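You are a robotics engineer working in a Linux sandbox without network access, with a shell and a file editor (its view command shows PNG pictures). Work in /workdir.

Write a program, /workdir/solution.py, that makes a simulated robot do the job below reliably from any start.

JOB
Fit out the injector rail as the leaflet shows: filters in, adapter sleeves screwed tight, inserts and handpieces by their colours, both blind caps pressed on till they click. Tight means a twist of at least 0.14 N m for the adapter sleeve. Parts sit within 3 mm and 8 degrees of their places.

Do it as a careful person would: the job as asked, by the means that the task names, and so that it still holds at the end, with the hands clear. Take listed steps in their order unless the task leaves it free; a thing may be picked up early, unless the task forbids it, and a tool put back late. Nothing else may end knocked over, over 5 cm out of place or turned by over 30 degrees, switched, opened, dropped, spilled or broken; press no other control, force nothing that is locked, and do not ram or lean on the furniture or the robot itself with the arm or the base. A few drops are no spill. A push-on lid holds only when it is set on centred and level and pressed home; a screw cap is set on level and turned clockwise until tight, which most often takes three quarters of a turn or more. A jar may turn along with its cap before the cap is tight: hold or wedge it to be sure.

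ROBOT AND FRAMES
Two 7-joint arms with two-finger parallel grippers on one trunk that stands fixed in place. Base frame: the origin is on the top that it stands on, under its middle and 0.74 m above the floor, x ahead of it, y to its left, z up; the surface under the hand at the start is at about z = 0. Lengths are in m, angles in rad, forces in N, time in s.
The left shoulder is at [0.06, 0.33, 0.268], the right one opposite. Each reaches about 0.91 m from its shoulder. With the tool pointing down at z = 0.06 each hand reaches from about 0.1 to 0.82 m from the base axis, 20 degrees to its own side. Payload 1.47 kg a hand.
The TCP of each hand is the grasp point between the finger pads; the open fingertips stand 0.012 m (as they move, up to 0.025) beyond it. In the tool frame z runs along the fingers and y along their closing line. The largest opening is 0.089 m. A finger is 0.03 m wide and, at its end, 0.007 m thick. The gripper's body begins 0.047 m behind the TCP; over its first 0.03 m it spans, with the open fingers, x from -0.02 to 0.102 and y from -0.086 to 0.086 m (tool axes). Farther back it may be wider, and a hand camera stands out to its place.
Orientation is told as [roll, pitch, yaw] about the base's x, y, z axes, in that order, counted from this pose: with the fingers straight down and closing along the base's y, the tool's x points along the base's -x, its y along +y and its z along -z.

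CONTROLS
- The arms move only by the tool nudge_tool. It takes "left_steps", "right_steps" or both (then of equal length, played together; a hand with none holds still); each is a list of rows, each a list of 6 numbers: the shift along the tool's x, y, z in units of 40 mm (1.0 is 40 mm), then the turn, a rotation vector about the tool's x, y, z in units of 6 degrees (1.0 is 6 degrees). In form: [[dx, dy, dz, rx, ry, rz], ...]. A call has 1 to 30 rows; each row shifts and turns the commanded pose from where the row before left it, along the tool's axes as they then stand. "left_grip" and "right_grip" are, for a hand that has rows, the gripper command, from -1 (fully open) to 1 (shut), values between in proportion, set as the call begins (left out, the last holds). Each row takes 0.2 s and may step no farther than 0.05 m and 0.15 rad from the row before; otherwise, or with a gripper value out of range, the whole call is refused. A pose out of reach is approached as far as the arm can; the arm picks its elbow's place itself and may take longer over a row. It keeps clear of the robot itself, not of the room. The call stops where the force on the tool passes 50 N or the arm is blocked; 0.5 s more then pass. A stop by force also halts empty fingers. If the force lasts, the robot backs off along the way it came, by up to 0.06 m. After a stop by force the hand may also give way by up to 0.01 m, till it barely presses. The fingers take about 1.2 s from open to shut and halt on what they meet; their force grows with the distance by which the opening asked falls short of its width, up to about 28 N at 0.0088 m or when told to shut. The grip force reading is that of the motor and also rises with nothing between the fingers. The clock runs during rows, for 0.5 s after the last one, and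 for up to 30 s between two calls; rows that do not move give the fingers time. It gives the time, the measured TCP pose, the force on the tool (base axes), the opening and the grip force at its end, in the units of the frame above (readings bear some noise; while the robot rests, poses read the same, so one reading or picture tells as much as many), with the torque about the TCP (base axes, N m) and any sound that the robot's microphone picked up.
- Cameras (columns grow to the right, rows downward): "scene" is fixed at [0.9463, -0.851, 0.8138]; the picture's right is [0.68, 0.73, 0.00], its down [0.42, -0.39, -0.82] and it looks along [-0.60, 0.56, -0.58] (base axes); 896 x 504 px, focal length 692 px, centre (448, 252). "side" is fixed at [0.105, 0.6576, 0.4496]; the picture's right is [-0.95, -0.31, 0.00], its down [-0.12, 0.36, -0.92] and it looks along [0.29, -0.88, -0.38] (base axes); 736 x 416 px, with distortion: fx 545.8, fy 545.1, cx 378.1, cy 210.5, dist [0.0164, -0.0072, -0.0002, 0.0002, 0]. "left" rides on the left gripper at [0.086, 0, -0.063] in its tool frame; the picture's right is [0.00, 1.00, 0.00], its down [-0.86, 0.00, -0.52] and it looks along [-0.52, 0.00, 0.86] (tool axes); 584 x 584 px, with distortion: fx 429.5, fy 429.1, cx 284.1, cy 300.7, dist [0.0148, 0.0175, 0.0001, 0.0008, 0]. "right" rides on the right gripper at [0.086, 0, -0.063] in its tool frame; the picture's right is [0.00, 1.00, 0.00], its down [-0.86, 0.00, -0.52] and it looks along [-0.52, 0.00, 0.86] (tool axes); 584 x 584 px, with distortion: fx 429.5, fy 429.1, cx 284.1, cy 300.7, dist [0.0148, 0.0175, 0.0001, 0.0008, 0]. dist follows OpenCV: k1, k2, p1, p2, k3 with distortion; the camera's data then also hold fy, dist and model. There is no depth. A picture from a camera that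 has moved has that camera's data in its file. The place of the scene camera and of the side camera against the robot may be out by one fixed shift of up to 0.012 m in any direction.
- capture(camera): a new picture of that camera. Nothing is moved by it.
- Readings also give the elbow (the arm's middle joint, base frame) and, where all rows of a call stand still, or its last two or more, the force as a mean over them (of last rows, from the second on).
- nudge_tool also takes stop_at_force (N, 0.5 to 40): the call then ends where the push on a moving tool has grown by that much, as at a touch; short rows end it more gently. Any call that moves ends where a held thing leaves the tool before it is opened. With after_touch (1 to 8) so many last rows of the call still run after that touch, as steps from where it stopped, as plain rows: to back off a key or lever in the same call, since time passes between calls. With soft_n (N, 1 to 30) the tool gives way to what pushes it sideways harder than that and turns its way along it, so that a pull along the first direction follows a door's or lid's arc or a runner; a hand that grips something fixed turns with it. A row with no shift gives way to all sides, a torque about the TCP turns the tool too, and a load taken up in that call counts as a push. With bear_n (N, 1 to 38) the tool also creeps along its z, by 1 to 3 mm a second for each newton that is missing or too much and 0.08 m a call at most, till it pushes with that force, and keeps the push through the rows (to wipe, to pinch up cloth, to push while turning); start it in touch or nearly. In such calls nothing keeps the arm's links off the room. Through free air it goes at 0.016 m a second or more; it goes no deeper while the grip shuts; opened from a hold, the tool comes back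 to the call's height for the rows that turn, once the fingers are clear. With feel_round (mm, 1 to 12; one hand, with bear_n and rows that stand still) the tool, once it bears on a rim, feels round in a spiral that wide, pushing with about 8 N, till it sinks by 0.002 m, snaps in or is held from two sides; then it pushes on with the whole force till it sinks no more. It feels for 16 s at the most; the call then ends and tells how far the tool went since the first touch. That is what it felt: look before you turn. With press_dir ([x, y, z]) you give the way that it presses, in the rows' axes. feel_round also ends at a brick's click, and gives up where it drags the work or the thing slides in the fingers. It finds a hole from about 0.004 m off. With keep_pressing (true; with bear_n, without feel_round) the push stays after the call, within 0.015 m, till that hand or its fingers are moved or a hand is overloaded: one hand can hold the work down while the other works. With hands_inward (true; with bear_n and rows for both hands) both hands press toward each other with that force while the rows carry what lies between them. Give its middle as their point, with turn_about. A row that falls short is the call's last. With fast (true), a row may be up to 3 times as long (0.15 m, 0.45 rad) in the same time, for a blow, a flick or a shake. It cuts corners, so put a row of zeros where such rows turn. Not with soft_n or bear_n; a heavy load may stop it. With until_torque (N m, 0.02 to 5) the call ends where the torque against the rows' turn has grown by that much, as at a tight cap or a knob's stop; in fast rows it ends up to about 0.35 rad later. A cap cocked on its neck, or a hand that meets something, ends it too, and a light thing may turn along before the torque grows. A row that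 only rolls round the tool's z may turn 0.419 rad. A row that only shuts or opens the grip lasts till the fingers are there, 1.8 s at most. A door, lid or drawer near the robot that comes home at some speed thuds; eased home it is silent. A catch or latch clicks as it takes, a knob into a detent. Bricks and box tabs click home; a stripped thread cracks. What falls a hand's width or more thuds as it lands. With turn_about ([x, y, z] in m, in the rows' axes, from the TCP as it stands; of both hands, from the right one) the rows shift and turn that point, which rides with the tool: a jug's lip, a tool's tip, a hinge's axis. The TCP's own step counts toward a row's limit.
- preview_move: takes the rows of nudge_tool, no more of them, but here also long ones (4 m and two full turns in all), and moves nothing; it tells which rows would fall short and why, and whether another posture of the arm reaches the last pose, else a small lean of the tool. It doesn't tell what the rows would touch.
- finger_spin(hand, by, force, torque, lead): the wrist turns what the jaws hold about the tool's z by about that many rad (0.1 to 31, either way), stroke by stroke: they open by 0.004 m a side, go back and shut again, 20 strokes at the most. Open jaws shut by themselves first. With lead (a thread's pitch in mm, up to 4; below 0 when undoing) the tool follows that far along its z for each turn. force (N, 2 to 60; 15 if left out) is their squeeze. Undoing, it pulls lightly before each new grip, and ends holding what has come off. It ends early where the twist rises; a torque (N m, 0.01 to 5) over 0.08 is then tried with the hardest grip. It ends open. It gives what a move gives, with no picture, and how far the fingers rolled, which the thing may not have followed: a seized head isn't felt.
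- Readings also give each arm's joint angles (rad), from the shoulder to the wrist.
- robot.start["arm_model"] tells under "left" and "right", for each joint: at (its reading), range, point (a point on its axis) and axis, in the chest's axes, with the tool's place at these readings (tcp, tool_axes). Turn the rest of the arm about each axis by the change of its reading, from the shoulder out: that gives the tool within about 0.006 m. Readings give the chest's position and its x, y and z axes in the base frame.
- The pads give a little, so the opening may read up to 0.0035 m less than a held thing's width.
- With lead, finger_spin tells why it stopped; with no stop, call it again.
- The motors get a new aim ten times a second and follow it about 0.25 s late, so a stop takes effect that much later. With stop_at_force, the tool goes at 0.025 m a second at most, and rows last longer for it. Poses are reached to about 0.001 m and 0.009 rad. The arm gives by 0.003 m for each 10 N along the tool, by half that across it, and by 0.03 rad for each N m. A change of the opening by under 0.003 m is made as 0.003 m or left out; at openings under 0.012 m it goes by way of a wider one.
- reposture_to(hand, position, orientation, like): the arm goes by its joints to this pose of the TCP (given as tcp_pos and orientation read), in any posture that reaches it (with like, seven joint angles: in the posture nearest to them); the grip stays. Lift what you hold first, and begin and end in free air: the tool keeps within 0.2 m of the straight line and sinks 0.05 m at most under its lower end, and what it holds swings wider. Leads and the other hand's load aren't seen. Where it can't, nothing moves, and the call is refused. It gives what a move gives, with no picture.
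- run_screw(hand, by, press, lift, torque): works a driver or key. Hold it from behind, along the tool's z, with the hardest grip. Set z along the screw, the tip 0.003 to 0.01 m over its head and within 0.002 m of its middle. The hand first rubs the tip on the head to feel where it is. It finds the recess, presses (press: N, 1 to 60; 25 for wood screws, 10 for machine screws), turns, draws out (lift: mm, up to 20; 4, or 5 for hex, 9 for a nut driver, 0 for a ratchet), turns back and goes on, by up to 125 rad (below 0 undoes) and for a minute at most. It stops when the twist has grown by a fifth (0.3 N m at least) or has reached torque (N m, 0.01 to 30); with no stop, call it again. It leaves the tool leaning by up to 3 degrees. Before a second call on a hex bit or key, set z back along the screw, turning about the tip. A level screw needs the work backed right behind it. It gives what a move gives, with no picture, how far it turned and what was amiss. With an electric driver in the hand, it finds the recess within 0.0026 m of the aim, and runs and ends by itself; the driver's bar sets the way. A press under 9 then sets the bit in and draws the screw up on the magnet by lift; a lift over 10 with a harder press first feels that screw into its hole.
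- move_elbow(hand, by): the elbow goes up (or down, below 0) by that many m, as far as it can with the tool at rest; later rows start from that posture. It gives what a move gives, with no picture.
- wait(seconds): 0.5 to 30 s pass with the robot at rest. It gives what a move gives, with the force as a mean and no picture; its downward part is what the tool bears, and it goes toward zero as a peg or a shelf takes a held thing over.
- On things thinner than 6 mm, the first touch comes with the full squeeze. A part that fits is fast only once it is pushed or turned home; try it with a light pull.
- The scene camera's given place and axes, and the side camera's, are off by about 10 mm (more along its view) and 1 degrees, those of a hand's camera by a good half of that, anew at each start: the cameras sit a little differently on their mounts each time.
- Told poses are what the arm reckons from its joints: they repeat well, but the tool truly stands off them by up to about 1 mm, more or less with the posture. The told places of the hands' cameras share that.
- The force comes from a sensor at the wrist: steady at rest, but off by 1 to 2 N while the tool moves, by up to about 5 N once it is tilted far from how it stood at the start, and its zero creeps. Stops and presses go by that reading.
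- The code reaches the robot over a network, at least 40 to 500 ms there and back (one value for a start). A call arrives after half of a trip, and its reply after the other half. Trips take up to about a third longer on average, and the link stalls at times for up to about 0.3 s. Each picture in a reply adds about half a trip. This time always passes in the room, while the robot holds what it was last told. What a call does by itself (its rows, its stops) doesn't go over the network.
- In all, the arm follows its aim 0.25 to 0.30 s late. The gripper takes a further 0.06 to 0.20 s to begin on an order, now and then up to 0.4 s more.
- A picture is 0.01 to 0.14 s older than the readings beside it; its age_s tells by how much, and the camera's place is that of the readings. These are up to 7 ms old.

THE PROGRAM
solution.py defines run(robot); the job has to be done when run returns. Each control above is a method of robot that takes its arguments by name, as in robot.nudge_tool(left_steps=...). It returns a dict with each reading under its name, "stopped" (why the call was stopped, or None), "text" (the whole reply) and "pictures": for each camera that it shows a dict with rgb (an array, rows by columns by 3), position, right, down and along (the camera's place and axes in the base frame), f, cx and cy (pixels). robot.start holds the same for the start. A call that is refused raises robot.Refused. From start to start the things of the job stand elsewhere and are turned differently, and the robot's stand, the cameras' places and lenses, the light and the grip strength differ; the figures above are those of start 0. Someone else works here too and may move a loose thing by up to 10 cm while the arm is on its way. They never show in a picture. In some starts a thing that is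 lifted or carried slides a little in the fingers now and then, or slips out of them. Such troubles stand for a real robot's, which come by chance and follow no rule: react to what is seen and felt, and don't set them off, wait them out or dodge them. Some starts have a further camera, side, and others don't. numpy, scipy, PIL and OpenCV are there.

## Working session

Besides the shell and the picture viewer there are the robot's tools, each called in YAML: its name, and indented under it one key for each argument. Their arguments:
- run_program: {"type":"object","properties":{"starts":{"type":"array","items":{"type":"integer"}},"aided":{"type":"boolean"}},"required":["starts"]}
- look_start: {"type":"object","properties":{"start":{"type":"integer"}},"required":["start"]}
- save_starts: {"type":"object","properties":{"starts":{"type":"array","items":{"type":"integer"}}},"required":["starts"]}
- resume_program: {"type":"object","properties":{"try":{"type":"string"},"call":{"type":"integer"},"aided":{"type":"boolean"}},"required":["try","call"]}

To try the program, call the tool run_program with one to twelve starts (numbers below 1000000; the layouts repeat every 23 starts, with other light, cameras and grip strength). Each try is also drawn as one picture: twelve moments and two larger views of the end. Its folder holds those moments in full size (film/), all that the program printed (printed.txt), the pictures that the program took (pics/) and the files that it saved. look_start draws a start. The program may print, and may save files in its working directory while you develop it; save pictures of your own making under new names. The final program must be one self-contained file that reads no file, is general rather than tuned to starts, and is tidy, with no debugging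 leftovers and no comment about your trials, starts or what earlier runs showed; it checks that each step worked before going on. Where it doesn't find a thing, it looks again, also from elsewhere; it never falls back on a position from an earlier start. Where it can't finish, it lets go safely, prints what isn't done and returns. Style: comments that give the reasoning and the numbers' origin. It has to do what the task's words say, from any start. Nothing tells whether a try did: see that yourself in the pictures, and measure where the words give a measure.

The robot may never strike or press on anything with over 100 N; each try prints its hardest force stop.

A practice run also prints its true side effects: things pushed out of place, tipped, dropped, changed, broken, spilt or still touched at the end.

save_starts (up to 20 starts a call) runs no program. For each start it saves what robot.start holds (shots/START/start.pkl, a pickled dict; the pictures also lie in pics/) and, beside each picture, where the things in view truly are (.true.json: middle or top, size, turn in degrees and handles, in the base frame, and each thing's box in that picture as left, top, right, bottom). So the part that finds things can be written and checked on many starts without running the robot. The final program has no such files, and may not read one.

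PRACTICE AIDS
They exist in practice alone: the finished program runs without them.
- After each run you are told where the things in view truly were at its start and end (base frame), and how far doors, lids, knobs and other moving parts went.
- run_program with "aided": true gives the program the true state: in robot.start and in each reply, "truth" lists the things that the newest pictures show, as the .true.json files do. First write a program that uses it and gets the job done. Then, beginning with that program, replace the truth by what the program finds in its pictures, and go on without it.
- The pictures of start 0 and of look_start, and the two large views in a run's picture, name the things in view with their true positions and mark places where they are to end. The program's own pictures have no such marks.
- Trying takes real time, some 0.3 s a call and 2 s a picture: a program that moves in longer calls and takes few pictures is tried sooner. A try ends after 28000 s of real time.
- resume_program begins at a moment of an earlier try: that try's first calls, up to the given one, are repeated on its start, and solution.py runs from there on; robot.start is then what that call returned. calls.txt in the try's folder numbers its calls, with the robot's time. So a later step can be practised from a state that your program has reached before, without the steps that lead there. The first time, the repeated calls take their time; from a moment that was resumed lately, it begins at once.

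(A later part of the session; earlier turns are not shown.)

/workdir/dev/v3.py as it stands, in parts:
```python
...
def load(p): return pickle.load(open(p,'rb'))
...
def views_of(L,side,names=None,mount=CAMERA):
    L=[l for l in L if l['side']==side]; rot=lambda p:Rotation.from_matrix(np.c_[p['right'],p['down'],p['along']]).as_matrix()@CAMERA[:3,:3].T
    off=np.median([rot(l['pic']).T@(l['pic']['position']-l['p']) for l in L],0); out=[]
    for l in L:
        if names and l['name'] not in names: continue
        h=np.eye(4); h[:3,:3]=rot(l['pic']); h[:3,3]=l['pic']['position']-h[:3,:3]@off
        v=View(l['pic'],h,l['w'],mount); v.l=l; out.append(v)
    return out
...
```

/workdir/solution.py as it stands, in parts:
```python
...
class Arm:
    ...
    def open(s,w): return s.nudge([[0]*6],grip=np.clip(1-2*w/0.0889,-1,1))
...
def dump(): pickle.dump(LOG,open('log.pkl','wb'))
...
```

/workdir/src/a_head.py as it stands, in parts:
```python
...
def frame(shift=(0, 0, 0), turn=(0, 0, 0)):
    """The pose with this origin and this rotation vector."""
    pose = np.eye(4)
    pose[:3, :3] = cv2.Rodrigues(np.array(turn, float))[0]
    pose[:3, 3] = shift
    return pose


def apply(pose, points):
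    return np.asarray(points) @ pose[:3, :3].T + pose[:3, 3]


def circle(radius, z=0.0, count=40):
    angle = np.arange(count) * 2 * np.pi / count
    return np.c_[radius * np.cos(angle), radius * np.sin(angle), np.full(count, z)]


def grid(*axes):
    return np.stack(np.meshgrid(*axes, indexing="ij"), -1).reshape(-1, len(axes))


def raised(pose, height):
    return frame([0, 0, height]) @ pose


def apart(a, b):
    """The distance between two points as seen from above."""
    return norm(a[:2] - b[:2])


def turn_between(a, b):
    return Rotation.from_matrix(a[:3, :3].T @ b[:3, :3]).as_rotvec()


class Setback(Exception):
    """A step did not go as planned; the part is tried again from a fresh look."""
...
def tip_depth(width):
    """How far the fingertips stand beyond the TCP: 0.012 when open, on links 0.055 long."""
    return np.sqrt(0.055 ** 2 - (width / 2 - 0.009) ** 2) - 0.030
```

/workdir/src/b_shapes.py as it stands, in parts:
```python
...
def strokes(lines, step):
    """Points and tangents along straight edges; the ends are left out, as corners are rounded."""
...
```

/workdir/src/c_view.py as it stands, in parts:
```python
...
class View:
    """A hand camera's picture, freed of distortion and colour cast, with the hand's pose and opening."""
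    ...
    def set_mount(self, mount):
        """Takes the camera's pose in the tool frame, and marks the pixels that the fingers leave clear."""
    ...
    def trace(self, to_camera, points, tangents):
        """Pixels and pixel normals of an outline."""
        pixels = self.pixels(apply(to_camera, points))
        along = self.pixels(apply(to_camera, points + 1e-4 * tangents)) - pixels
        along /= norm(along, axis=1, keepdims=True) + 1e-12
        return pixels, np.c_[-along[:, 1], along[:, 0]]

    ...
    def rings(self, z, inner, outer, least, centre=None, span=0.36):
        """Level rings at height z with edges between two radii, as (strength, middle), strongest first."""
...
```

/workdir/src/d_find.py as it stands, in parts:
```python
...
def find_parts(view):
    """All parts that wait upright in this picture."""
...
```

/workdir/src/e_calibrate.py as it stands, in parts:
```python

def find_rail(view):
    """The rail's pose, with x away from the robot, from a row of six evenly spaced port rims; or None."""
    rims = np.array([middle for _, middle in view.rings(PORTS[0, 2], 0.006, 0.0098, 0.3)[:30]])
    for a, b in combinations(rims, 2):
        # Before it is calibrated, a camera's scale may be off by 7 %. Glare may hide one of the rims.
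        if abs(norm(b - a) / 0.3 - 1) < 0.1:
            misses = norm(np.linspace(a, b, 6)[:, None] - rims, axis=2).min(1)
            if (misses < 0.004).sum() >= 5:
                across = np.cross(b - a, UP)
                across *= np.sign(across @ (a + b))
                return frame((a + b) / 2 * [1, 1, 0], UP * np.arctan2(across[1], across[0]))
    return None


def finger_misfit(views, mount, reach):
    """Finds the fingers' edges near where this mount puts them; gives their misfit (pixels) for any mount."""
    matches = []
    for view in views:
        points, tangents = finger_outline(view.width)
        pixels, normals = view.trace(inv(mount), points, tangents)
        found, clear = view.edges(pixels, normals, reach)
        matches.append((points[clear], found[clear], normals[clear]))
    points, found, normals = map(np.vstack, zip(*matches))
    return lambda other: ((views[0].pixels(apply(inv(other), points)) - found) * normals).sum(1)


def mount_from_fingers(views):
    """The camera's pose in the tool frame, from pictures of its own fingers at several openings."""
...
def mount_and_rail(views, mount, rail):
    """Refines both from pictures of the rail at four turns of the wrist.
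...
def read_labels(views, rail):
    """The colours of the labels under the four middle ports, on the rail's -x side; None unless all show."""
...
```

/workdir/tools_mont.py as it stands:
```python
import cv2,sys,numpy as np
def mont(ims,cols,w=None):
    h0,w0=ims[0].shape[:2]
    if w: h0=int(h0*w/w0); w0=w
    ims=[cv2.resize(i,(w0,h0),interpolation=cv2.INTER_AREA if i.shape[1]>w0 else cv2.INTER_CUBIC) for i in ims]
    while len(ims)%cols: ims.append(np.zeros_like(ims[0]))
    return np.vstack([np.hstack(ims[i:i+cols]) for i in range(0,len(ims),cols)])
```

```bash
cd /workdir; python3 - <<'E'
p='src/e_calibrate.py'; s=open(p).read()
a=s.index("def find_rail"); b=s.index("def finger_misfit")
s=s[:a]+'''def find_rail(view):
    """The rail's pose, with x away from the robot, from a row of six evenly spaced port rims; or None."""
    rims = np.array([middle for _, middle in view.rings(PORTS[0, 2], 0.006, 0.0098, 0.3)[:30]])
    best, best_support = None, 0.3
    for a, b in combinations(rims, 2):
        # Before it is calibrated, a camera's scale may be off by 7 %. Glare may hide one of the rims.
        scale = norm(b - a) / 0.3
        if abs(scale - 1) > 0.1 or (norm(np.linspace(a, b, 6)[:, None] - rims, axis=2).min(1) < 0.004).sum() < 5:
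            continue
        across = np.cross(b - a, UP)
        across *= np.sign(across @ (a + b))
        rail = frame((a + b) / 2 * [1, 1, 0], UP * np.arctan2(across[1], across[0]))
        # A loose part may stand in line with the ports, so the rail's edges must show at both ends.
        ends = [strokes([[(x, end * 0.13, 0.032), (x, end * 0.18, 0.032)] for x in (-0.02, 0.02)], 0.004) for end in (-1, 1)]
        support = min(view.support(*view.trace(view.from_base @ rail, points * [scale, scale, 1], tangents), 1.5).mean()
                      for points, tangents in ends)
        if support > best_support:
            best, best_support = rail, support
    return best


'''+s[b:]
open(p,'w').write(s)
E
cat > src/f_arm.py <<'E'


# ---------------------------------------------------------------------------------------------
# The arms
# ---------------------------------------------------------------------------------------------

DOWN = np.diag([-1.0, 1.0, -1.0, 1.0])   # the tool's pose at orientation [0, 0, 0]
TRAVEL = 0.33       # reposture_to may sink by 0.05: from here the fingertips still clear all that stands on the bench
WIDEST = 0.0889


def tool_pose(point, yaw, pitch=0.0):
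    """The tool pointing down; it looks towards yaw, and a pitch below 0 leans it towards its camera."""
    return frame(point, UP * yaw) @ frame(turn=[0, pitch, 0]) @ DOWN


def yaw_of(pose):
    return np.arctan2(-pose[0, 1], pose[1, 1])


def backed(pose, distance):
    return pose @ frame([0, 0, -distance])


def backed_to(pose, z):
    """The pose drawn back along the fingers until the TCP is at least that high."""
    return backed(pose, max(0.0, pose[2, 3] - z) * 0 + max(0.0, z - pose[2, 3]) / -pose[2, 2])


def grip_pose(kind, point, yaw, pitch=0.0):
    """The tool's pose with the part that stands on this point between its fingertips."""
    # A leaning finger dips a corner, so it takes the part a little higher.
    tips = point + UP * (kind.reach + 0.008 * abs(np.tan(pitch)))
    return backed(tool_pose(tips, yaw, pitch), tip_depth(2 * kind.radius))


class Arm:
    """One arm with its hand and camera. aim is the commanded pose, from which nudge_tool counts its rows."""

    def __init__(self, robot, side):
        self.robot, self.side = robot, side
        model, chest = robot.start["arm_model"][side], np.array(robot.start["chest position"])
        self.zero, self.limits = np.array(model["at"]), np.array(model["range"])
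        self.pivots = np.array(model["point"]) + chest
        self.axes = np.array(model["axis"]) / norm(model["axis"], axis=1, keepdims=True)
        self.tcp, self.tool = np.array(model["tcp"]) + chest, Rotation.from_matrix(np.transpose(model["tool_axes"]))
        self.base = self.pivots[0] * [1, 1, 0]
        self.sign = np.sign(self.base[1])
        self.mount, self.offsets = CAMERA, []
        self.read(robot.start)
        self.aim = self.pose

    def read(self, reply):
        self.pose = frame(reply[self.side + "_tcp_pos"],
                          Rotation.from_euler("xyz", reply[self.side + "_orientation"]).as_rotvec()) @ DOWN
        self.width, self.force = reply[self.side + "_width"], np.array(reply[self.side + "_contact_force"])
        self.stopped, self.heard = reply.get("stopped") or "", str(reply.get("heard") or "")
        self.text = reply["text"]

    def look(self):
        """A picture. The hand's pose is taken from the picture's own data, as the arm may have settled since."""
        picture = self.robot.capture(camera=self.side)["pictures"][self.side]
        turn = Rotation.from_matrix(np.c_[picture["right"], picture["down"], picture["along"]] @ CAMERA[:3, :3].T)
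        self.offsets.append(turn.inv().apply(picture["position"] - self.pose[:3, 3]))
        self.pose = frame(picture["position"] - turn.apply(np.median(self.offsets, axis=0)), turn.as_rotvec())
        return View(picture, self.pose, self.width, self.mount)

    def bearing(self, pose):
        """Where the tool is round the arm's column, and how the wrist is turned against that (0 to 2 pi)."""
        azimuth = np.arctan2(*(pose[:3, 3] - self.base)[1::-1])
        return azimuth, (yaw_of(pose) - azimuth) % (2 * np.pi)

    def posture(self, pose):
        """Rough joint angles for this pose, with the elbow up and the wrist away from its stops."""
        azimuth, wrist = self.bearing(pose)
        return [-self.sign * azimuth, -0.2, 0.0, 2.4, 0.0, 0.9, self.sign * (wrist - np.pi)]

    def leeway(self, poses):
        """For each pose, the least angle that a joint has left to its stops; -1 where it is out of reach."""
        poses = np.array(poses)
        wanted, q = Rotation.from_matrix(poses[:, :3, :3]), np.array([self.posture(pose) for pose in poses])
        for _ in range(20):
            turn, shift, pivots, axes = Rotation.identity(len(q)), 0, [], []
            for pivot, axis, angle in zip(self.pivots, self.axes, (q - self.zero).T):
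                pivots.append(turn.apply(pivot) + shift)
                axes.append(turn.apply(axis))
                turn = turn * Rotation.from_rotvec(np.outer(angle, axis))
                shift = pivots[-1] - turn.apply(pivot)
            tcp = turn.apply(self.tcp) + shift
            # The seventh equation keeps the elbow in the upright plane; 0.3 m weighs a turn against a shift.
            error = np.c_[poses[:, :3, 3] - tcp, 0.3 * (wanted * (turn * self.tool).inv()).as_rotvec(), -0.1 * q[:, 2]]
            rates = np.stack([np.c_[np.cross(axis, tcp - pivot), 0.3 * axis, np.full(len(q), 0.1 * (k == 2))]
                              for k, (pivot, axis) in enumerate(zip(pivots, axes))], axis=1)
            step = np.linalg.solve(rates @ rates.transpose(0, 2, 1) + 1e-4 * np.eye(7), rates @ error[..., None])[..., 0]
            q = np.clip(q + step / np.maximum(1, abs(step).max(1, keepdims=True) / 0.5), *self.limits.T)
        left = np.minimum(q - self.limits[:, 0], self.limits[:, 1] - q)
        left[:, 6] -= 0.3   # the wrist's turn is cut short well before its stop
        return np.where(abs(error).max(1) < 0.001, left.min(1), -1.0)

    def nudge(self, rows, **options):
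        self.read(self.robot.nudge_tool(**{self.side + "_steps": rows}, **options))

    def rows(self, poses, step):
        rows, last = [], self.aim
        for pose in poses:
            shift, turn = apply(inv(last), pose[:3, 3]), turn_between(last, pose)
            count = max(1, int(np.ceil(max(norm(shift) / step, norm(turn) / 0.14))))
            rows += [np.r_[shift @ frame(turn=turn * k / count)[:3, :3] / 0.04, turn / np.radians(6)] / count
                     for k in range(count)]
            last = pose
        return np.array(rows).tolist()

    def move(self, *poses, step=0.04, **options):
        """Goes straight from pose to pose; False if it was stopped on the way."""
        rows = self.rows(poses, step)
        for first in range(0, len(rows), 30):
            self.nudge(rows[first:first + 30], **options)
            if self.stopped:
                self.aim = self.pose
                return False
        self.aim = poses[-1]
        return True

    def go(self, *poses, **options):
        """A move through free air, which has to arrive."""
        if not self.move(*poses, **options) or norm((self.pose - self.aim)[:3, 3]) > 0.006:
            self.aim = self.pose
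            raise Setback(f"the {self.side} arm did not get through: {self.stopped or 'it fell short'}")

    def feel(self, *poses, force=4.0):
        """A slow move that ends at the first touch; True if there was one."""
        return not self.move(*poses, step=0.004, stop_at_force=force)

    def press(self, force, **options):
        """Pushes straight down with that force; gives the deepest pose, and comes off the push again."""
        self.nudge([[0.0] * 6] * 6, bear_n=force, press_dir=(-self.aim[2, :3]).tolist(), **options)
        self.aim = self.pose
        return self.pose

    def open_to(self, width):
        self.nudge([[0.0] * 6], **{self.side + "_grip": float(np.clip(1 - 2 * width / WIDEST, -1, 1))})

    def reposture(self, pose):
        try:
            self.read(self.robot.reposture_to(
                hand=self.side, position=pose[:3, 3].tolist(), like=np.array(self.posture(pose)).tolist(),
                orientation=Rotation.from_matrix((pose @ DOWN)[:3, :3]).as_euler("xyz").tolist()))
        except self.robot.Refused as refusal:
            raise Setback(f"the {self.side} arm can't get there: {refusal}") from refusal
        self.aim = pose
        if self.stopped or norm((self.pose - pose)[:3, 3]) > 0.006:
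            self.aim = self.pose
            raise Setback(f"the {self.side} arm did not get there: {self.stopped}")

    def rise(self):
        if self.pose[2, 3] < TRAVEL - 0.01:
            self.move(backed_to(self.aim, TRAVEL))

    def park(self):
        """Out of the other arm's way, high above its own end of the bench."""
        self.rise()
        self.reposture(tool_pose(self.base + [0.24, self.sign * 0.17, 0.36], np.pi))

    def arc(self, start, end):
        """Poses from one to the other on a curve round the column, with the wrist turning the way that is open."""
        (azimuth, wrist), (to_azimuth, to_wrist) = self.bearing(start), self.bearing(end)
        radius, to_radius = apart(start[:3, 3], self.base), apart(end[:3, 3], self.base)
        swing, spin = to_azimuth - azimuth, to_azimuth + to_wrist - azimuth - wrist
        count = 1 + int(max(abs(spin) / 0.135, norm([swing * max(radius, to_radius), to_radius - radius]) / 0.038))
        poses = []
        for share in np.arange(1, count) / count:
            angle, out = azimuth + share * swing, radius + share * (to_radius - radius)
            pose = frame(turn=UP * share * spin) @ start
            pose[:3, 3] = self.base + [out * np.cos(angle), out * np.sin(angle), start[2, 3]]
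            poses.append(pose)
        return poses + [end]
E
sed -i 's/max(0.0, pose\[2, 3\] - z) \* 0 + //' src/f_arm.py
cat > src/g_bench.py <<'E'


# ---------------------------------------------------------------------------------------------
# What stands where, and how near the hand comes to it
# ---------------------------------------------------------------------------------------------

def block(pose, half_x, half_y, low, high, rounding=0.0):
    """A box about the pose's z axis, grown sideways by rounding (a cylinder if it is only that)."""
    return inv(pose @ frame([0, 0, (low + high) / 2])), np.array([half_x, half_y, (high - low) / 2]), rounding


def clearance(points, blocks):
    """For each set of points (the last axis but one), its least distance from the blocks; 0 or less inside."""
    least = np.full(points.shape[:-2], np.inf)
    for into, half, rounding in blocks:
        out = np.maximum(abs(apply(into, points)) - half, 0)
        side = np.hypot(out[..., 0], out[..., 1]) - rounding
        distance = np.where(out[..., 2] > 0, np.hypot(np.maximum(side, 0), out[..., 2]), side)
        least = np.minimum(least, distance.min(-1))
    return least


def skin(x, y, z, step):
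    """Points on the faces of the box that spans these ranges."""
    points = grid(*[np.linspace(low, high, 2 + int((high - low) / step)) for low, high in (x, y, z)])
    return points[((points == points.min(0)) | (points == points.max(0))).any(1)]


def hand_points(width):
    """The hand's surface in the tool frame, as measured in the other hand's pictures."""
    y, z = width / 2, tip_depth(width)
    half = np.vstack([skin((-0.016, 0.016), (y, y + 0.007), (z - 0.04, z), 0.009),              # finger
                      skin((-0.01, 0.01), (y + 0.007, y + 0.014), (z - 0.04, z - 0.01), 0.011),
                      skin((-0.014, 0.014), (y + 0.007, y + 0.02), (z - 0.055, z - 0.04), 0.015),  # its hinge
                      grid([-0.007, 0.007], [y + 0.026], [z - 0.056]),                           # the outer link
                      grid([-0.007, 0.007], [y + 0.032], [z - 0.063]),
                      grid([-0.007, 0.007], [y + 0.037], [z - 0.071]),
                      grid([-0.007, 0.007], [y + 0.042], [z - 0.08, z - 0.095])])
    return np.vstack([half, half * [1, -1, 1],
                      skin((-0.024, 0.024), (-0.04, 0.04), (-0.07, -0.047), 0.025),      # the body
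                      skin((-0.037, 0.037), (-0.053, 0.053), (-0.16, -0.08), 0.03),
                      skin((-0.053, -0.03), (-0.018, 0.018), (-0.118, -0.077), 0.03),
                      skin((0.08, 0.114), (-0.015, 0.015), (-0.1, -0.06), 0.02),        # the camera and its bracket
                      grid([0.06], [-0.015, 0.015], [-0.105]),
                      *[circle(0.047, z, 12) for z in (-0.19, -0.23, -0.27)]])            # the wrist


def held_points(kind, held):
    return apply(held, np.vstack([circle(kind.radius, z, 8) for z in (0, kind.reach)]))


class Bench:
    """All that is known of the things on the bench."""

    def __init__(self, arms):
        self.rail, self.loose, self.fitted, self.holders, self.boards = None, [], [], [], []
        # The robot's own mast between the arms, and their columns with the shoulders on top.
        self.robot = [block(np.eye(4), 0, 0, 0, 0.08, 0.047), block(np.eye(4), 0, 0, 0, 1, 0.022),
                      block(frame([-0.022, 0, 0]), 0.063, 0, 0.095, 0.125, 0.031)]
        for arm in arms:
            self.robot += [block(frame(arm.base), 0, 0, 0, 0.17, 0.065), block(frame(arm.base), 0, 0, 0.17, 0.33, 0.085)]

    def rail_blocks(self):
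        blocks = [block(self.rail, 0.02, 0.18, 0, 0.032), block(self.rail, 0.008, 0.203, 0, 0.025)]
        blocks += [block(self.rail @ frame([0, y, 0]), 0.046, 0.0125, 0, 0.012) for y in (-0.12, 0.12)]
        return blocks + [block(self.rail @ frame(port), 0, 0, -0.02, 0, 0.01) for port in PORTS]

    @staticmethod
    def part_blocks(part):
        kind = part.kind
        if kind is not HANDPIECE:
            return [block(part.pose, 0, 0, 0, kind.height, kind.radius)]
        # It tapers above the grip, and its head stands 0.0155 off the axis, towards its own -x.
        return [block(part.pose, 0, 0, 0, 0.07, kind.radius),
                block(part.pose @ frame([-0.0078, 0, 0]), 0.0078, 0, 0.07, kind.height, 0.006)]

    def blocks(self, near=None, but=()):
        blocks = self.robot + self.boards + self.holders + self.rail_blocks()
        for part in self.loose + self.fitted:
            if part not in but and (near is None or apart(part.pos, near) < 0.2):
                blocks += self.part_blocks(part)
        return blocks

    def note(self, view):
        """Adds the parts that this picture shows. What it misses is kept until a close look fails too."""
        screens = self.robot + self.boards + self.rail_blocks() + sum(map(self.part_blocks, self.fitted), [])
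        for part in sorted(find_parts(view), key=lambda part: part.score):
            # What would lie in or behind a known thing is that thing, taken for a part on the bench.
            sight = np.linspace(part.pos + UP * min(part.kind.height, 0.037), view.pos, 80)
            if min(clearance(sight, screens), clearance(part.pos[None], screens) - part.kind.radius / 2) < 0.002:
                continue
            rivals = [old for old in self.loose if apart(old.pos, part.pos) < old.kind.radius + part.kind.radius - 0.004]
            if all(str(old) == str(part) or old.score < part.score for old in rivals):
                self.loose = [old for old in self.loose if old not in rivals] + [part]
                part.pose[:3, :3] = self.rail[:3, :3]

    def waiting(self, kind, colour=""):
        return [part for part in self.loose if part.kind is kind and part.colour == colour]

    def add_holders(self):
        """The tray and the stand lie under the rows of filters and handpieces."""
        for kind, half_width, overhang, height in ((FILTER, 0.015, 0.022, 0.012), (HANDPIECE, 0.023, 0.026, 0.03)):
            row = [part.pos * [1, 1, 0] for part in self.loose if part.kind is kind]
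            for a, b in combinations(row, 2):
                if apart(a, b) < 0.06:
                    pose = frame((a + b) / 2, UP * np.arctan2(*(b - a)[1::-1]))
                    self.holders.append(block(pose, apart(a, b) / 2 + overhang, half_width, 0, height))
E
cat > src/h_job.py <<'E'


# ---------------------------------------------------------------------------------------------
# The job
# ---------------------------------------------------------------------------------------------

YAWS = np.radians(np.arange(0, 360, 10))


def turned_by(yaws, other):
    return abs((yaws - other + np.pi) % (2 * np.pi) - np.pi)


class Job:
    def __init__(self, robot):
        self.robot = robot
        self.arms = [Arm(robot, "left"), Arm(robot, "right")]
        self.arm = None     # the arm that is at work; the other one is parked
        self.bench = Bench(self.arms)
        self.ports = {}     # for each arm, where its own joints and camera put the ports
        self.colours = None

    def bring(self, arm, pose):
        """Takes an empty hand to a pose high above the bench."""
        if self.arm not in (None, arm):
            self.arm.park()
        self.arm = arm
        arm.rise()
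        arm.reposture(pose)

    # ---- Looking round ----

    def look_from(self, spot, pitch, yaw=None):
        """A picture from 0.42 above this spot, by the arm and the turn of the wrist that come easiest."""
        options = []
        for arm in self.arms:
            poses = [tool_pose([*spot[:2], 0.42], turn, pitch) @ frame(-CAMERA[:3, 3]) for turn in YAWS]
            points = np.array([apply(pose, hand_points(WIDEST)) for pose in poses])
            leeway = np.where(clearance(points, self.bench.robot) > 0.03, arm.leeway(poses), -1)
            costs = (0 if yaw is None else turned_by(YAWS, yaw)) + 0.6 * (arm is not self.arm) - np.minimum(leeway, 0.6)
            options += [(cost, arm, pose) for cost, pose, left in zip(costs, poses, leeway) if left > 0.15]
        for _, arm, pose in sorted(options, key=lambda option: option[0])[:12:4]:
            try:
                self.bring(arm, pose)
                return arm.look()
            except Setback:
                continue
        return None

    def calibrate(self, arm, rail):
        """Four pictures from over the rail's middle, each at another opening and a quarter turn on."""
        middle, views = rail[:3, 3], []
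        azimuth, _ = arm.bearing(rail)
        self.bring(arm, tool_pose(middle + UP * TRAVEL, azimuth + np.pi / 4))
        for quarter, width in enumerate((WIDEST, 0.065, 0.045, 0.03)):
            arm.open_to(width)
            arm.reposture(tool_pose(middle + UP * 0.19, azimuth + np.pi / 4 + quarter * np.pi / 2))
            views.append(arm.look())
        arm.mount, rail = mount_and_rail(views, mount_from_fingers(views), rail)
        for view in views:
            view.set_mount(arm.mount)
        arm.open_to(WIDEST)
        return rail, views

    def survey_rail(self):
        """Finds the rail, calibrates both cameras over it and reads its labels."""
        for spot in grid([0.26, 0.4, 0.15], [-0.1, 0.1, 0, -0.28, 0.28]):
            view = self.look_from(spot, 0.35, np.pi / 2)
            rail = view and find_rail(view)
            if rail is None:
                continue
            try:
                rails, views = {}, []
                for arm in sorted(self.arms, key=lambda arm: arm is not self.arm):
                    rails[arm], seen = self.calibrate(arm, rail)
                    rail, views = rails[arm], views + seen
            except Setback:
                continue
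            for side in (np.eye(4), frame(turn=UP * np.pi)):
                self.colours = read_labels(views, rail @ side)
                if self.colours:
                    self.bench.rail = rail @ side
                    self.ports = {arm: apply(rails[arm] @ side, PORTS) for arm in self.arms}
                    return
        raise Setback("the rail with its four coloured labels was not found")

    def survey_parts(self):
        """Slanting pictures along the rail show the parts, the handpieces' bands and the leaflet behind them."""
        rail, views = self.bench.rail, []
        ends = np.linspace(-0.3, 0.3, 5) * (1 if (rail[:3, 3] - self.arm.base) @ rail[:3, 1] > 0 else -1)
        for y in ends:
            views.append(self.look_from(apply(rail, [-0.1, y, 0]), 0.17, np.arctan2(rail[1, 0], rail[0, 0])))
        views = [view for view in views if view]
        for view in views:
            self.bench.note(view)
        self.bench.add_holders()


def run(robot):
    job = Job(robot)
    for arm in job.arms[::-1]:
        arm.move(raised(arm.aim, max(0.0, 0.36 - arm.aim[2, 3])))
        arm.park()
    job.survey_rail()
    job.survey_parts()
E
cat > dev/tail.py <<'E'


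# ================= development logging (not part of the final program) =================
import sys as _sys, pickle as _pickle, time as _time, traceback as _tb
np.set_printoptions(precision=4, suppress=True, linewidth=200)
_run, _LOG = run, []
_out = None
def log(*a): print(*a, file=_out, flush=True)
class _Proxy:
    def __init__(s, r): s._r = r; s.n = 0; s.start = r.start; s.Refused = r.Refused; s.clock = 0
    def __getattr__(s, name):
        f = getattr(s._r, name)
        def call(**k):
            s.n += 1
            who = '/'.join(x.name for x in _tb.extract_stack()[-6:-1] if x.name not in ('nudge', 'move', 'wrapped', 'run', '<module>'))
            try: d = f(**k)
            except s.Refused as e:
                log(s.n, name, who, 'REFUSED', e); raise
            if name in ('capture', 'preview_move'): return d
            side = k.get('hand') or ('left' if 'left_steps' in k else 'right')
            opts = {a: (round(b, 2) if isinstance(b, float) else b) for a, b in k.items() if a not in ('hand', 'position', 'orientation', 'like', 'press_dir') and not a.endswith('steps')}
            s.clock = d['clock']
            log(s.n, f"{d['clock']:.0f}s", side[0], who[-40:], opts or '', np.array(d[side + '_tcp_pos']), 'w', d[side + '_width'], d[side + '_grip_force'], 'F', np.array(d[side + '_contact_force']),
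                'q7', round(d[side + '_joint angles'][6], 1), (d.get('stopped') or '')[:150], d.get('heard') or '', *[f'{x}={d[x]}' for x in ('fingers rolled', 'strokes') if x in d])
            return d
        return call
_look = Arm.look
def _look2(self):
    v = _look(self); v.n = self.robot.n
    _LOG.append(dict(n=v.n, side=self.side, hand=v.hand, w=v.width, mount=self.mount, aim=self.aim, who=[x.name for x in _tb.extract_stack()[-4:-1]]))
    log(v.n, '  look', self.side[0], 'pose-aim', np.round((self.pose - self.aim)[:3, 3] * 1e3, 1), np.round(turn_between(self.aim, self.pose) * 1e3, 0))
    return v
Arm.look = _look2
def _fmt(x):
    if isinstance(x, Part): return f'<{x} {x.pos} {x.score:.2f}>'
    if isinstance(x, np.ndarray) and x.shape == (4, 4): return f'{x[:3, 3]}r{np.round(cv2.Rodrigues(x[:3, :3].copy())[0].ravel(), 3)}'
    if isinstance(x, (list, tuple)): return '(' + ' '.join(map(_fmt, x)) + ')'
    if isinstance(x, View): return 'view'
    if isinstance(x, Kind): return x.name
    if isinstance(x, Arm): return x.side
    if isinstance(x, float): return f'{x:.4f}'
    return '' if isinstance(x, (Job, Bench)) else str(x)
def _wrap(owner, name, args=True):
    f = getattr(owner, name, None) if owner else globals().get(name)
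    if f is None: return
    def wrapped(*a, **k):
        inner = any(x.name == 'find_parts' for x in _tb.extract_stack()[-3:])
        t = _time.process_time()
        try: r = f(*a, **k)
        except Setback as e:
            log('    ', name, 'SETBACK', e); raise
        if not inner: log('    ', name, _fmt(a) if args else '', '->', _fmt(r), f'{_time.process_time() - t:.1f}s')
        return r
    if owner: setattr(owner, name, wrapped)
    else: globals()[name] = wrapped
for _n in ('find_rail', 'mount_and_rail', 'read_labels', 'find_boards'): _wrap(None, _n, False)
for _n in ('locate', 'see_held'): _wrap(None, _n)
for _n in ('plan', 'fit', 'seat_seen', 'pick', 'set_in', 'screw', 'press_home', 'check', 'carry'): _wrap(Job, _n)
_init = Job.__init__
def _init2(self, robot):
    global _job
    _init(self, robot); _job = self
Job.__init__ = _init2
def run(robot):
    global _out
    _out = open('out.txt', 'w')
    try: _run(_Proxy(robot))
    except Exception: log(_tb.format_exc()); print(_tb.format_exc()[-600:])
    log('loose', _fmt(_job.bench.loose))
    _pickle.dump(dict(views=_LOG, rail=_job.bench.rail, mounts={a.side: a.mount for a in _job.arms}), open('log.pkl', 'wb'))
E
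cat > build.sh <<'E'
#!/bin/bash
cd /workdir; cat src/[a-y]_*.py > solution.py; [ "$1" = final ] || cat dev/tail.py >> solution.py; python3 -c "import ast;ast.parse(open('solution.py').read())"; wc -l solution.py
E
chmod +x build.sh; ./build.sh; cd dev; cat > t11.py <<'E'
from v3 import *
class R: pass
r=R(); r.start=load('/workdir/shots/3/start.pkl')
for side in ('left','right'):
    A=Arm(r,side)
    for rad,z,p in ((0.3,0.05,0),(0.18,0.05,0),(0.16,0.05,0),(0.12,0.05,-0.21),(0.7,0.05,0),(0.7,0.33,0),(0.65,0.33,0),(0.2,0.33,0)):
        t0=time.time(); print(side,rad,z,p,A.leeway([tool_pose(A.base+[rad,0,z],y,p) for y in YAWS[::3]]).round(2),round(time.time()-t0,2))
print(len(hand_points(0.04)))
for s in (1,2,3,5,7,10,13,15,19,22):
    L=load(f'/workdir/runs/009_start{s}/log.pkl')
    for side in ('left','right'):
        print(s,side,[None if r is None else r[:2,3].round(3).tolist() for r in map(find_rail,views_of(L,side,['survey']))])
E
python3 t11.py
```

```text
1025 solution.py
left 0.3 0.05 0 [-1.    0.14  0.31  0.31  0.31  0.31  0.31  0.31  0.31  0.31  0.31  0.14] 0.01
left 0.18 0.05 0 [-1. -1. -1. -1. -1. -1. -1. -1. -1. -1. -1. -1.] 0.01
left 0.16 0.05 0 [-1. -1. -1. -1. -1. -1. -1. -1. -1. -1. -1. -1.] 0.01
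left 0.12 0.05 -0.21 [-1. -1. -1. -1. -1. -1. -1. -1. -1. -1. -1. -1.] 0.01
left 0.7 0.05 0 [-1.    0.14  0.66  1.    1.    1.    1.    1.    1.    1.    0.66  0.14] 0.01
left 0.7 0.33 0 [-1. -1. -1. -1. -1. -1. -1. -1. -1. -1. -1. -1.] 0.01
left 0.65 0.33 0 [-1. -1. -1. -1. -1. -1. -1. -1. -1. -1. -1. -1.] 0.01
left 0.2 0.33 0 [-1.    0.14  0.66  0.68  0.68  0.68  0.68  0.68  0.68  0.68  0.66  0.14] 0.01
right 0.3 0.05 0 [-1.    0.14  0.31  0.31  0.31  0.31  0.31  0.31  0.31  0.31  0.31  0.14] 0.01
right 0.18 0.05 0 [-1. -1. -1. -1. -1. -1. -1. -1. -1. -1. -1. -1.] 0.01
right 0.16 0.05 0 [-1. -1. -1. -1. -1. -1. -1. -1. -1. -1. -1. -1.] 0.01
right 0.12 0.05 -0.21 [-1. -1. -1. -1. -1. -1. -1. -1. -1. -1. -1. -1.] 0.01
right 0.7 0.05 0 [-1.    0.14  0.66  1.    1.    1.    1.    1.    1.    1.    0.66  0.14] 0.01
right 0.7 0.33 0 [-1. -1. -1. -1. -1. -1. -1. -1. -1. -1. -1. -1.] 0.01
right 0.65 0.33 0 [-1. -1. -1. -1. -1. -1. -1. -1. -1. -1. -1. -1.] 0.01
right 0.2 0.33 0 [-1.    0.14  0.66  0.68  0.68  0.68  0.68  0.68  0.68  0.68  0.66  0.14] 0.01
412
1 left [None, None, None, [0.261, -0.142]]
1 right [None, None, None, [0.258, -0.139]]
2 left [None, None, None, [0.26, -0.141]]
2 right [None, None, None, [0.268, -0.139]]
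3 left [None, None, None, [0.265, -0.145]]
3 right [None, None, None, [0.263, -0.136]]
5 left [None, None, None, [0.263, -0.136]]
5 right [None, None, None, [0.259, -0.138]]
7 left [None, None, None, [0.264, -0.134]]
7 right [None, None, None, [0.267, -0.141]]
10 left [None, None, None, [0.267, -0.141]]
10 right [None, None, None, [0.268, -0.14]]
13 left [None, None, None, [0.265, -0.15]]
13 right [None, None, None, [0.261, -0.144]]
15 left [None, None, None, [0.268, -0.147]]
15 right [None, None, None, [0.259, -0.136]]
19 left [None, None, None, [0.263, -0.147]]
19 right [None, None, None, [0.258, -0.137]]
22 left [None, [0.233, 0.141], [0.234, 0.138], None, None, None, [0.232, 0.141], None, None]
22 right [None, None, None, None, None, None, None, None, None]
```

```bash
cd /workdir/dev; cat > t11.py <<'E'
from v3 import *
class R: pass
r=R(); r.start=load('/workdir/shots/3/start.pkl')
A=Arm(r,'right')
rs=np.arange(0.08,0.25,0.01); print(rs)
for p in (0,-0.14,-0.21,-0.26,-0.42,-0.63):
    print(p,A.leeway([tool_pose(A.base+[rad,0,0.042],np.pi,p) for rad in rs]).round(2))
for p in (0.21,0.42,0.63):
    print(p,A.leeway([tool_pose(A.base+[rad,0,0.042],0.9,p) for rad in rs]).round(2))
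rs=np.arange(0.55,0.75,0.01); print(rs)
for z in (0.15,0.22,0.28,0.33): print(z,A.leeway([tool_pose(A.base+[rad,0,z],np.pi,0) for rad in rs]).round(2))
E
python3 t11.py; grep "i_hover\|i_lift" ../runs/008_start0/out.txt
```

```text
[0.08 0.09 0.1  0.11 0.12 0.13 0.14 0.15 0.16 0.17 0.18 0.19 0.2  0.21 0.22 0.23 0.24]
0 [-1.   -1.   -1.   -1.   -1.   -1.   -1.   -1.   -1.   -1.   -1.   -1.   -1.    0.01  0.04  0.07  0.11]
-0.14 [-1.   -1.   -1.   -1.   -1.   -1.   -1.   -1.   -1.   -1.    0.03  0.06  0.09  0.13  0.16  0.19  0.23]
-0.21 [-1.   -1.   -1.   -1.   -1.   -1.   -1.   -1.    0.02  0.06  0.09  0.12  0.15  0.19  0.22  0.25  0.29]
-0.26 [-1.   -1.   -1.   -1.   -1.   -1.    0.    0.03  0.07  0.1   0.13  0.17  0.2   0.23  0.26  0.3   0.33]
-0.42 [-1.   -1.    0.    0.04  0.07  0.1   0.14  0.17  0.2   0.23  0.27  0.3   0.33  0.37  0.4   0.44  0.47]
-0.63 [0.11 0.14 0.17 0.21 0.24 0.27 0.31 0.34 0.37 0.41 0.44 0.48 0.51 0.55 0.58 0.62 0.65]
0.21 [-1.   -1.   -1.   -1.   -1.   -1.   -1.   -1.   -1.    0.    0.04  0.07  0.1   0.13  0.17  0.2   0.2 ]
0.42 [-1.   -1.   -1.   -1.   -1.   -0.02 -0.02 -0.01 -0.01 -0.01 -0.    0.    0.    0.01  0.01  0.02  0.02]
0.63 [-0.21 -0.2  -0.19 -0.18 -0.17 -0.16 -0.16 -0.15 -0.14 -0.14 -0.13 -0.12 -0.12 -0.11 -0.1  -0.1  -0.09]
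[0.55 0.56 0.57 0.58 0.59 0.6  0.61 0.62 0.63 0.64 0.65 0.66 0.67 0.68 0.69 0.7  0.71 0.72 0.73 0.74]
0.15 [ 1.33  1.38  1.42  1.47  1.52  1.55  1.52  1.48  1.44  1.4   1.33  1.25  1.17  1.08  0.97  0.83  0.6  -1.   -1.   -1.  ]
0.22 [ 1.44  1.49  1.54  1.59  1.57  1.51  1.45  1.39  1.32  1.25  1.17  1.08  0.98  0.85  0.66 -1.   -1.   -1.   -1.   -1.  ]
0.28 [ 1.58  1.58  1.53  1.47  1.42  1.35  1.29  1.22  1.14  1.05  0.94  0.8   0.55 -1.   -1.   -1.   -1.   -1.   -1.   -1.  ]
0.33 [ 1.48  1.42  1.37  1.31  1.24  1.17  1.08  0.99  0.88  0.72 -1.   -1.   -1.   -1.   -1.   -1.   -1.   -1.   -1.   -1.  ]
i_hover right tcp-cmd [-0.3 -0.2  0. ] cam-cmd [0.  0.6 0.6] [ 2.6  2.1 -0.2] q [-0.2 -0.9 -0.   3.1  0.1  1.2  0.2]
i_lift right tcp-cmd [-0.6 -0.3  0.1] cam-cmd [0.1 0.  0.1] [ 1.   2.3 -0.6] q [ 0.4 -1.2 -0.7  3.  -0.5  1.5  0.8]
i_hover right tcp-cmd [-0.8  0.1  0.4] cam-cmd [-0.3  0.5  0.1] [ 0.1  1.5 -1.7] q [-0.6 -0.9 -0.1  3.1 -0.1  1.   0.1]
i_lift right tcp-cmd [-0.  -0.2  0.5] cam-cmd [ 0.  -0.1 -0.4] [-0.4  1.5 -1.7] q [-0.3 -1.  -0.4  3.  -0.3  1.3  0.3]
i_hover right tcp-cmd [-0.7 -0.5 -0.2] cam-cmd [-0.4 -0.2 -0.1] [ 0.1  1.1 -1.2] q [-0.8 -0.8 -0.1  3.1 -0.1  0.8  0.1]
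i_lift right tcp-cmd [-0.3 -0.1  0.5] cam-cmd [ 0.2 -0.1  0.3] [-0.9  0.6 -0.6] q [-0.5 -1.  -0.4  3.  -0.4  1.1  0.3]
i_hover right tcp-cmd [-0.3  0.3 -0. ] cam-cmd [ 0.3  0.3 -0.4] [ 0.3  1.5 -2.9] q [-0.5 -0.5 -0.1  3.  -0.1  0.7  0. ]
i_lift right tcp-cmd [-0.7  0.4  0.3] cam-cmd [0.2 0.7 0. ] [ 0.3  0.6 -3. ] q [-0.5 -0.6 -0.1  2.9 -0.1  0.9  0. ]
```

```bash
cd /workdir; python3 - <<'E'
p='src/f_arm.py'; s=open(p).read()
s=s.replace('''np.array(model["range"])
''','''np.array(model["range"])
        # Rows stop turning the wrist at about 2.65 rad, and a straighter elbow than 0.8 rad moves poorly.
        self.limits[6], self.limits[3, 0] = (-2.65, 2.65), 0.8
''')
s=s.replace('''        left[:, 6] -= 0.3   # the wrist's turn is cut short well before its stop
''','')
open(p,'w').write(s)
E
./build.sh
```

```text
1026 solution.py
```

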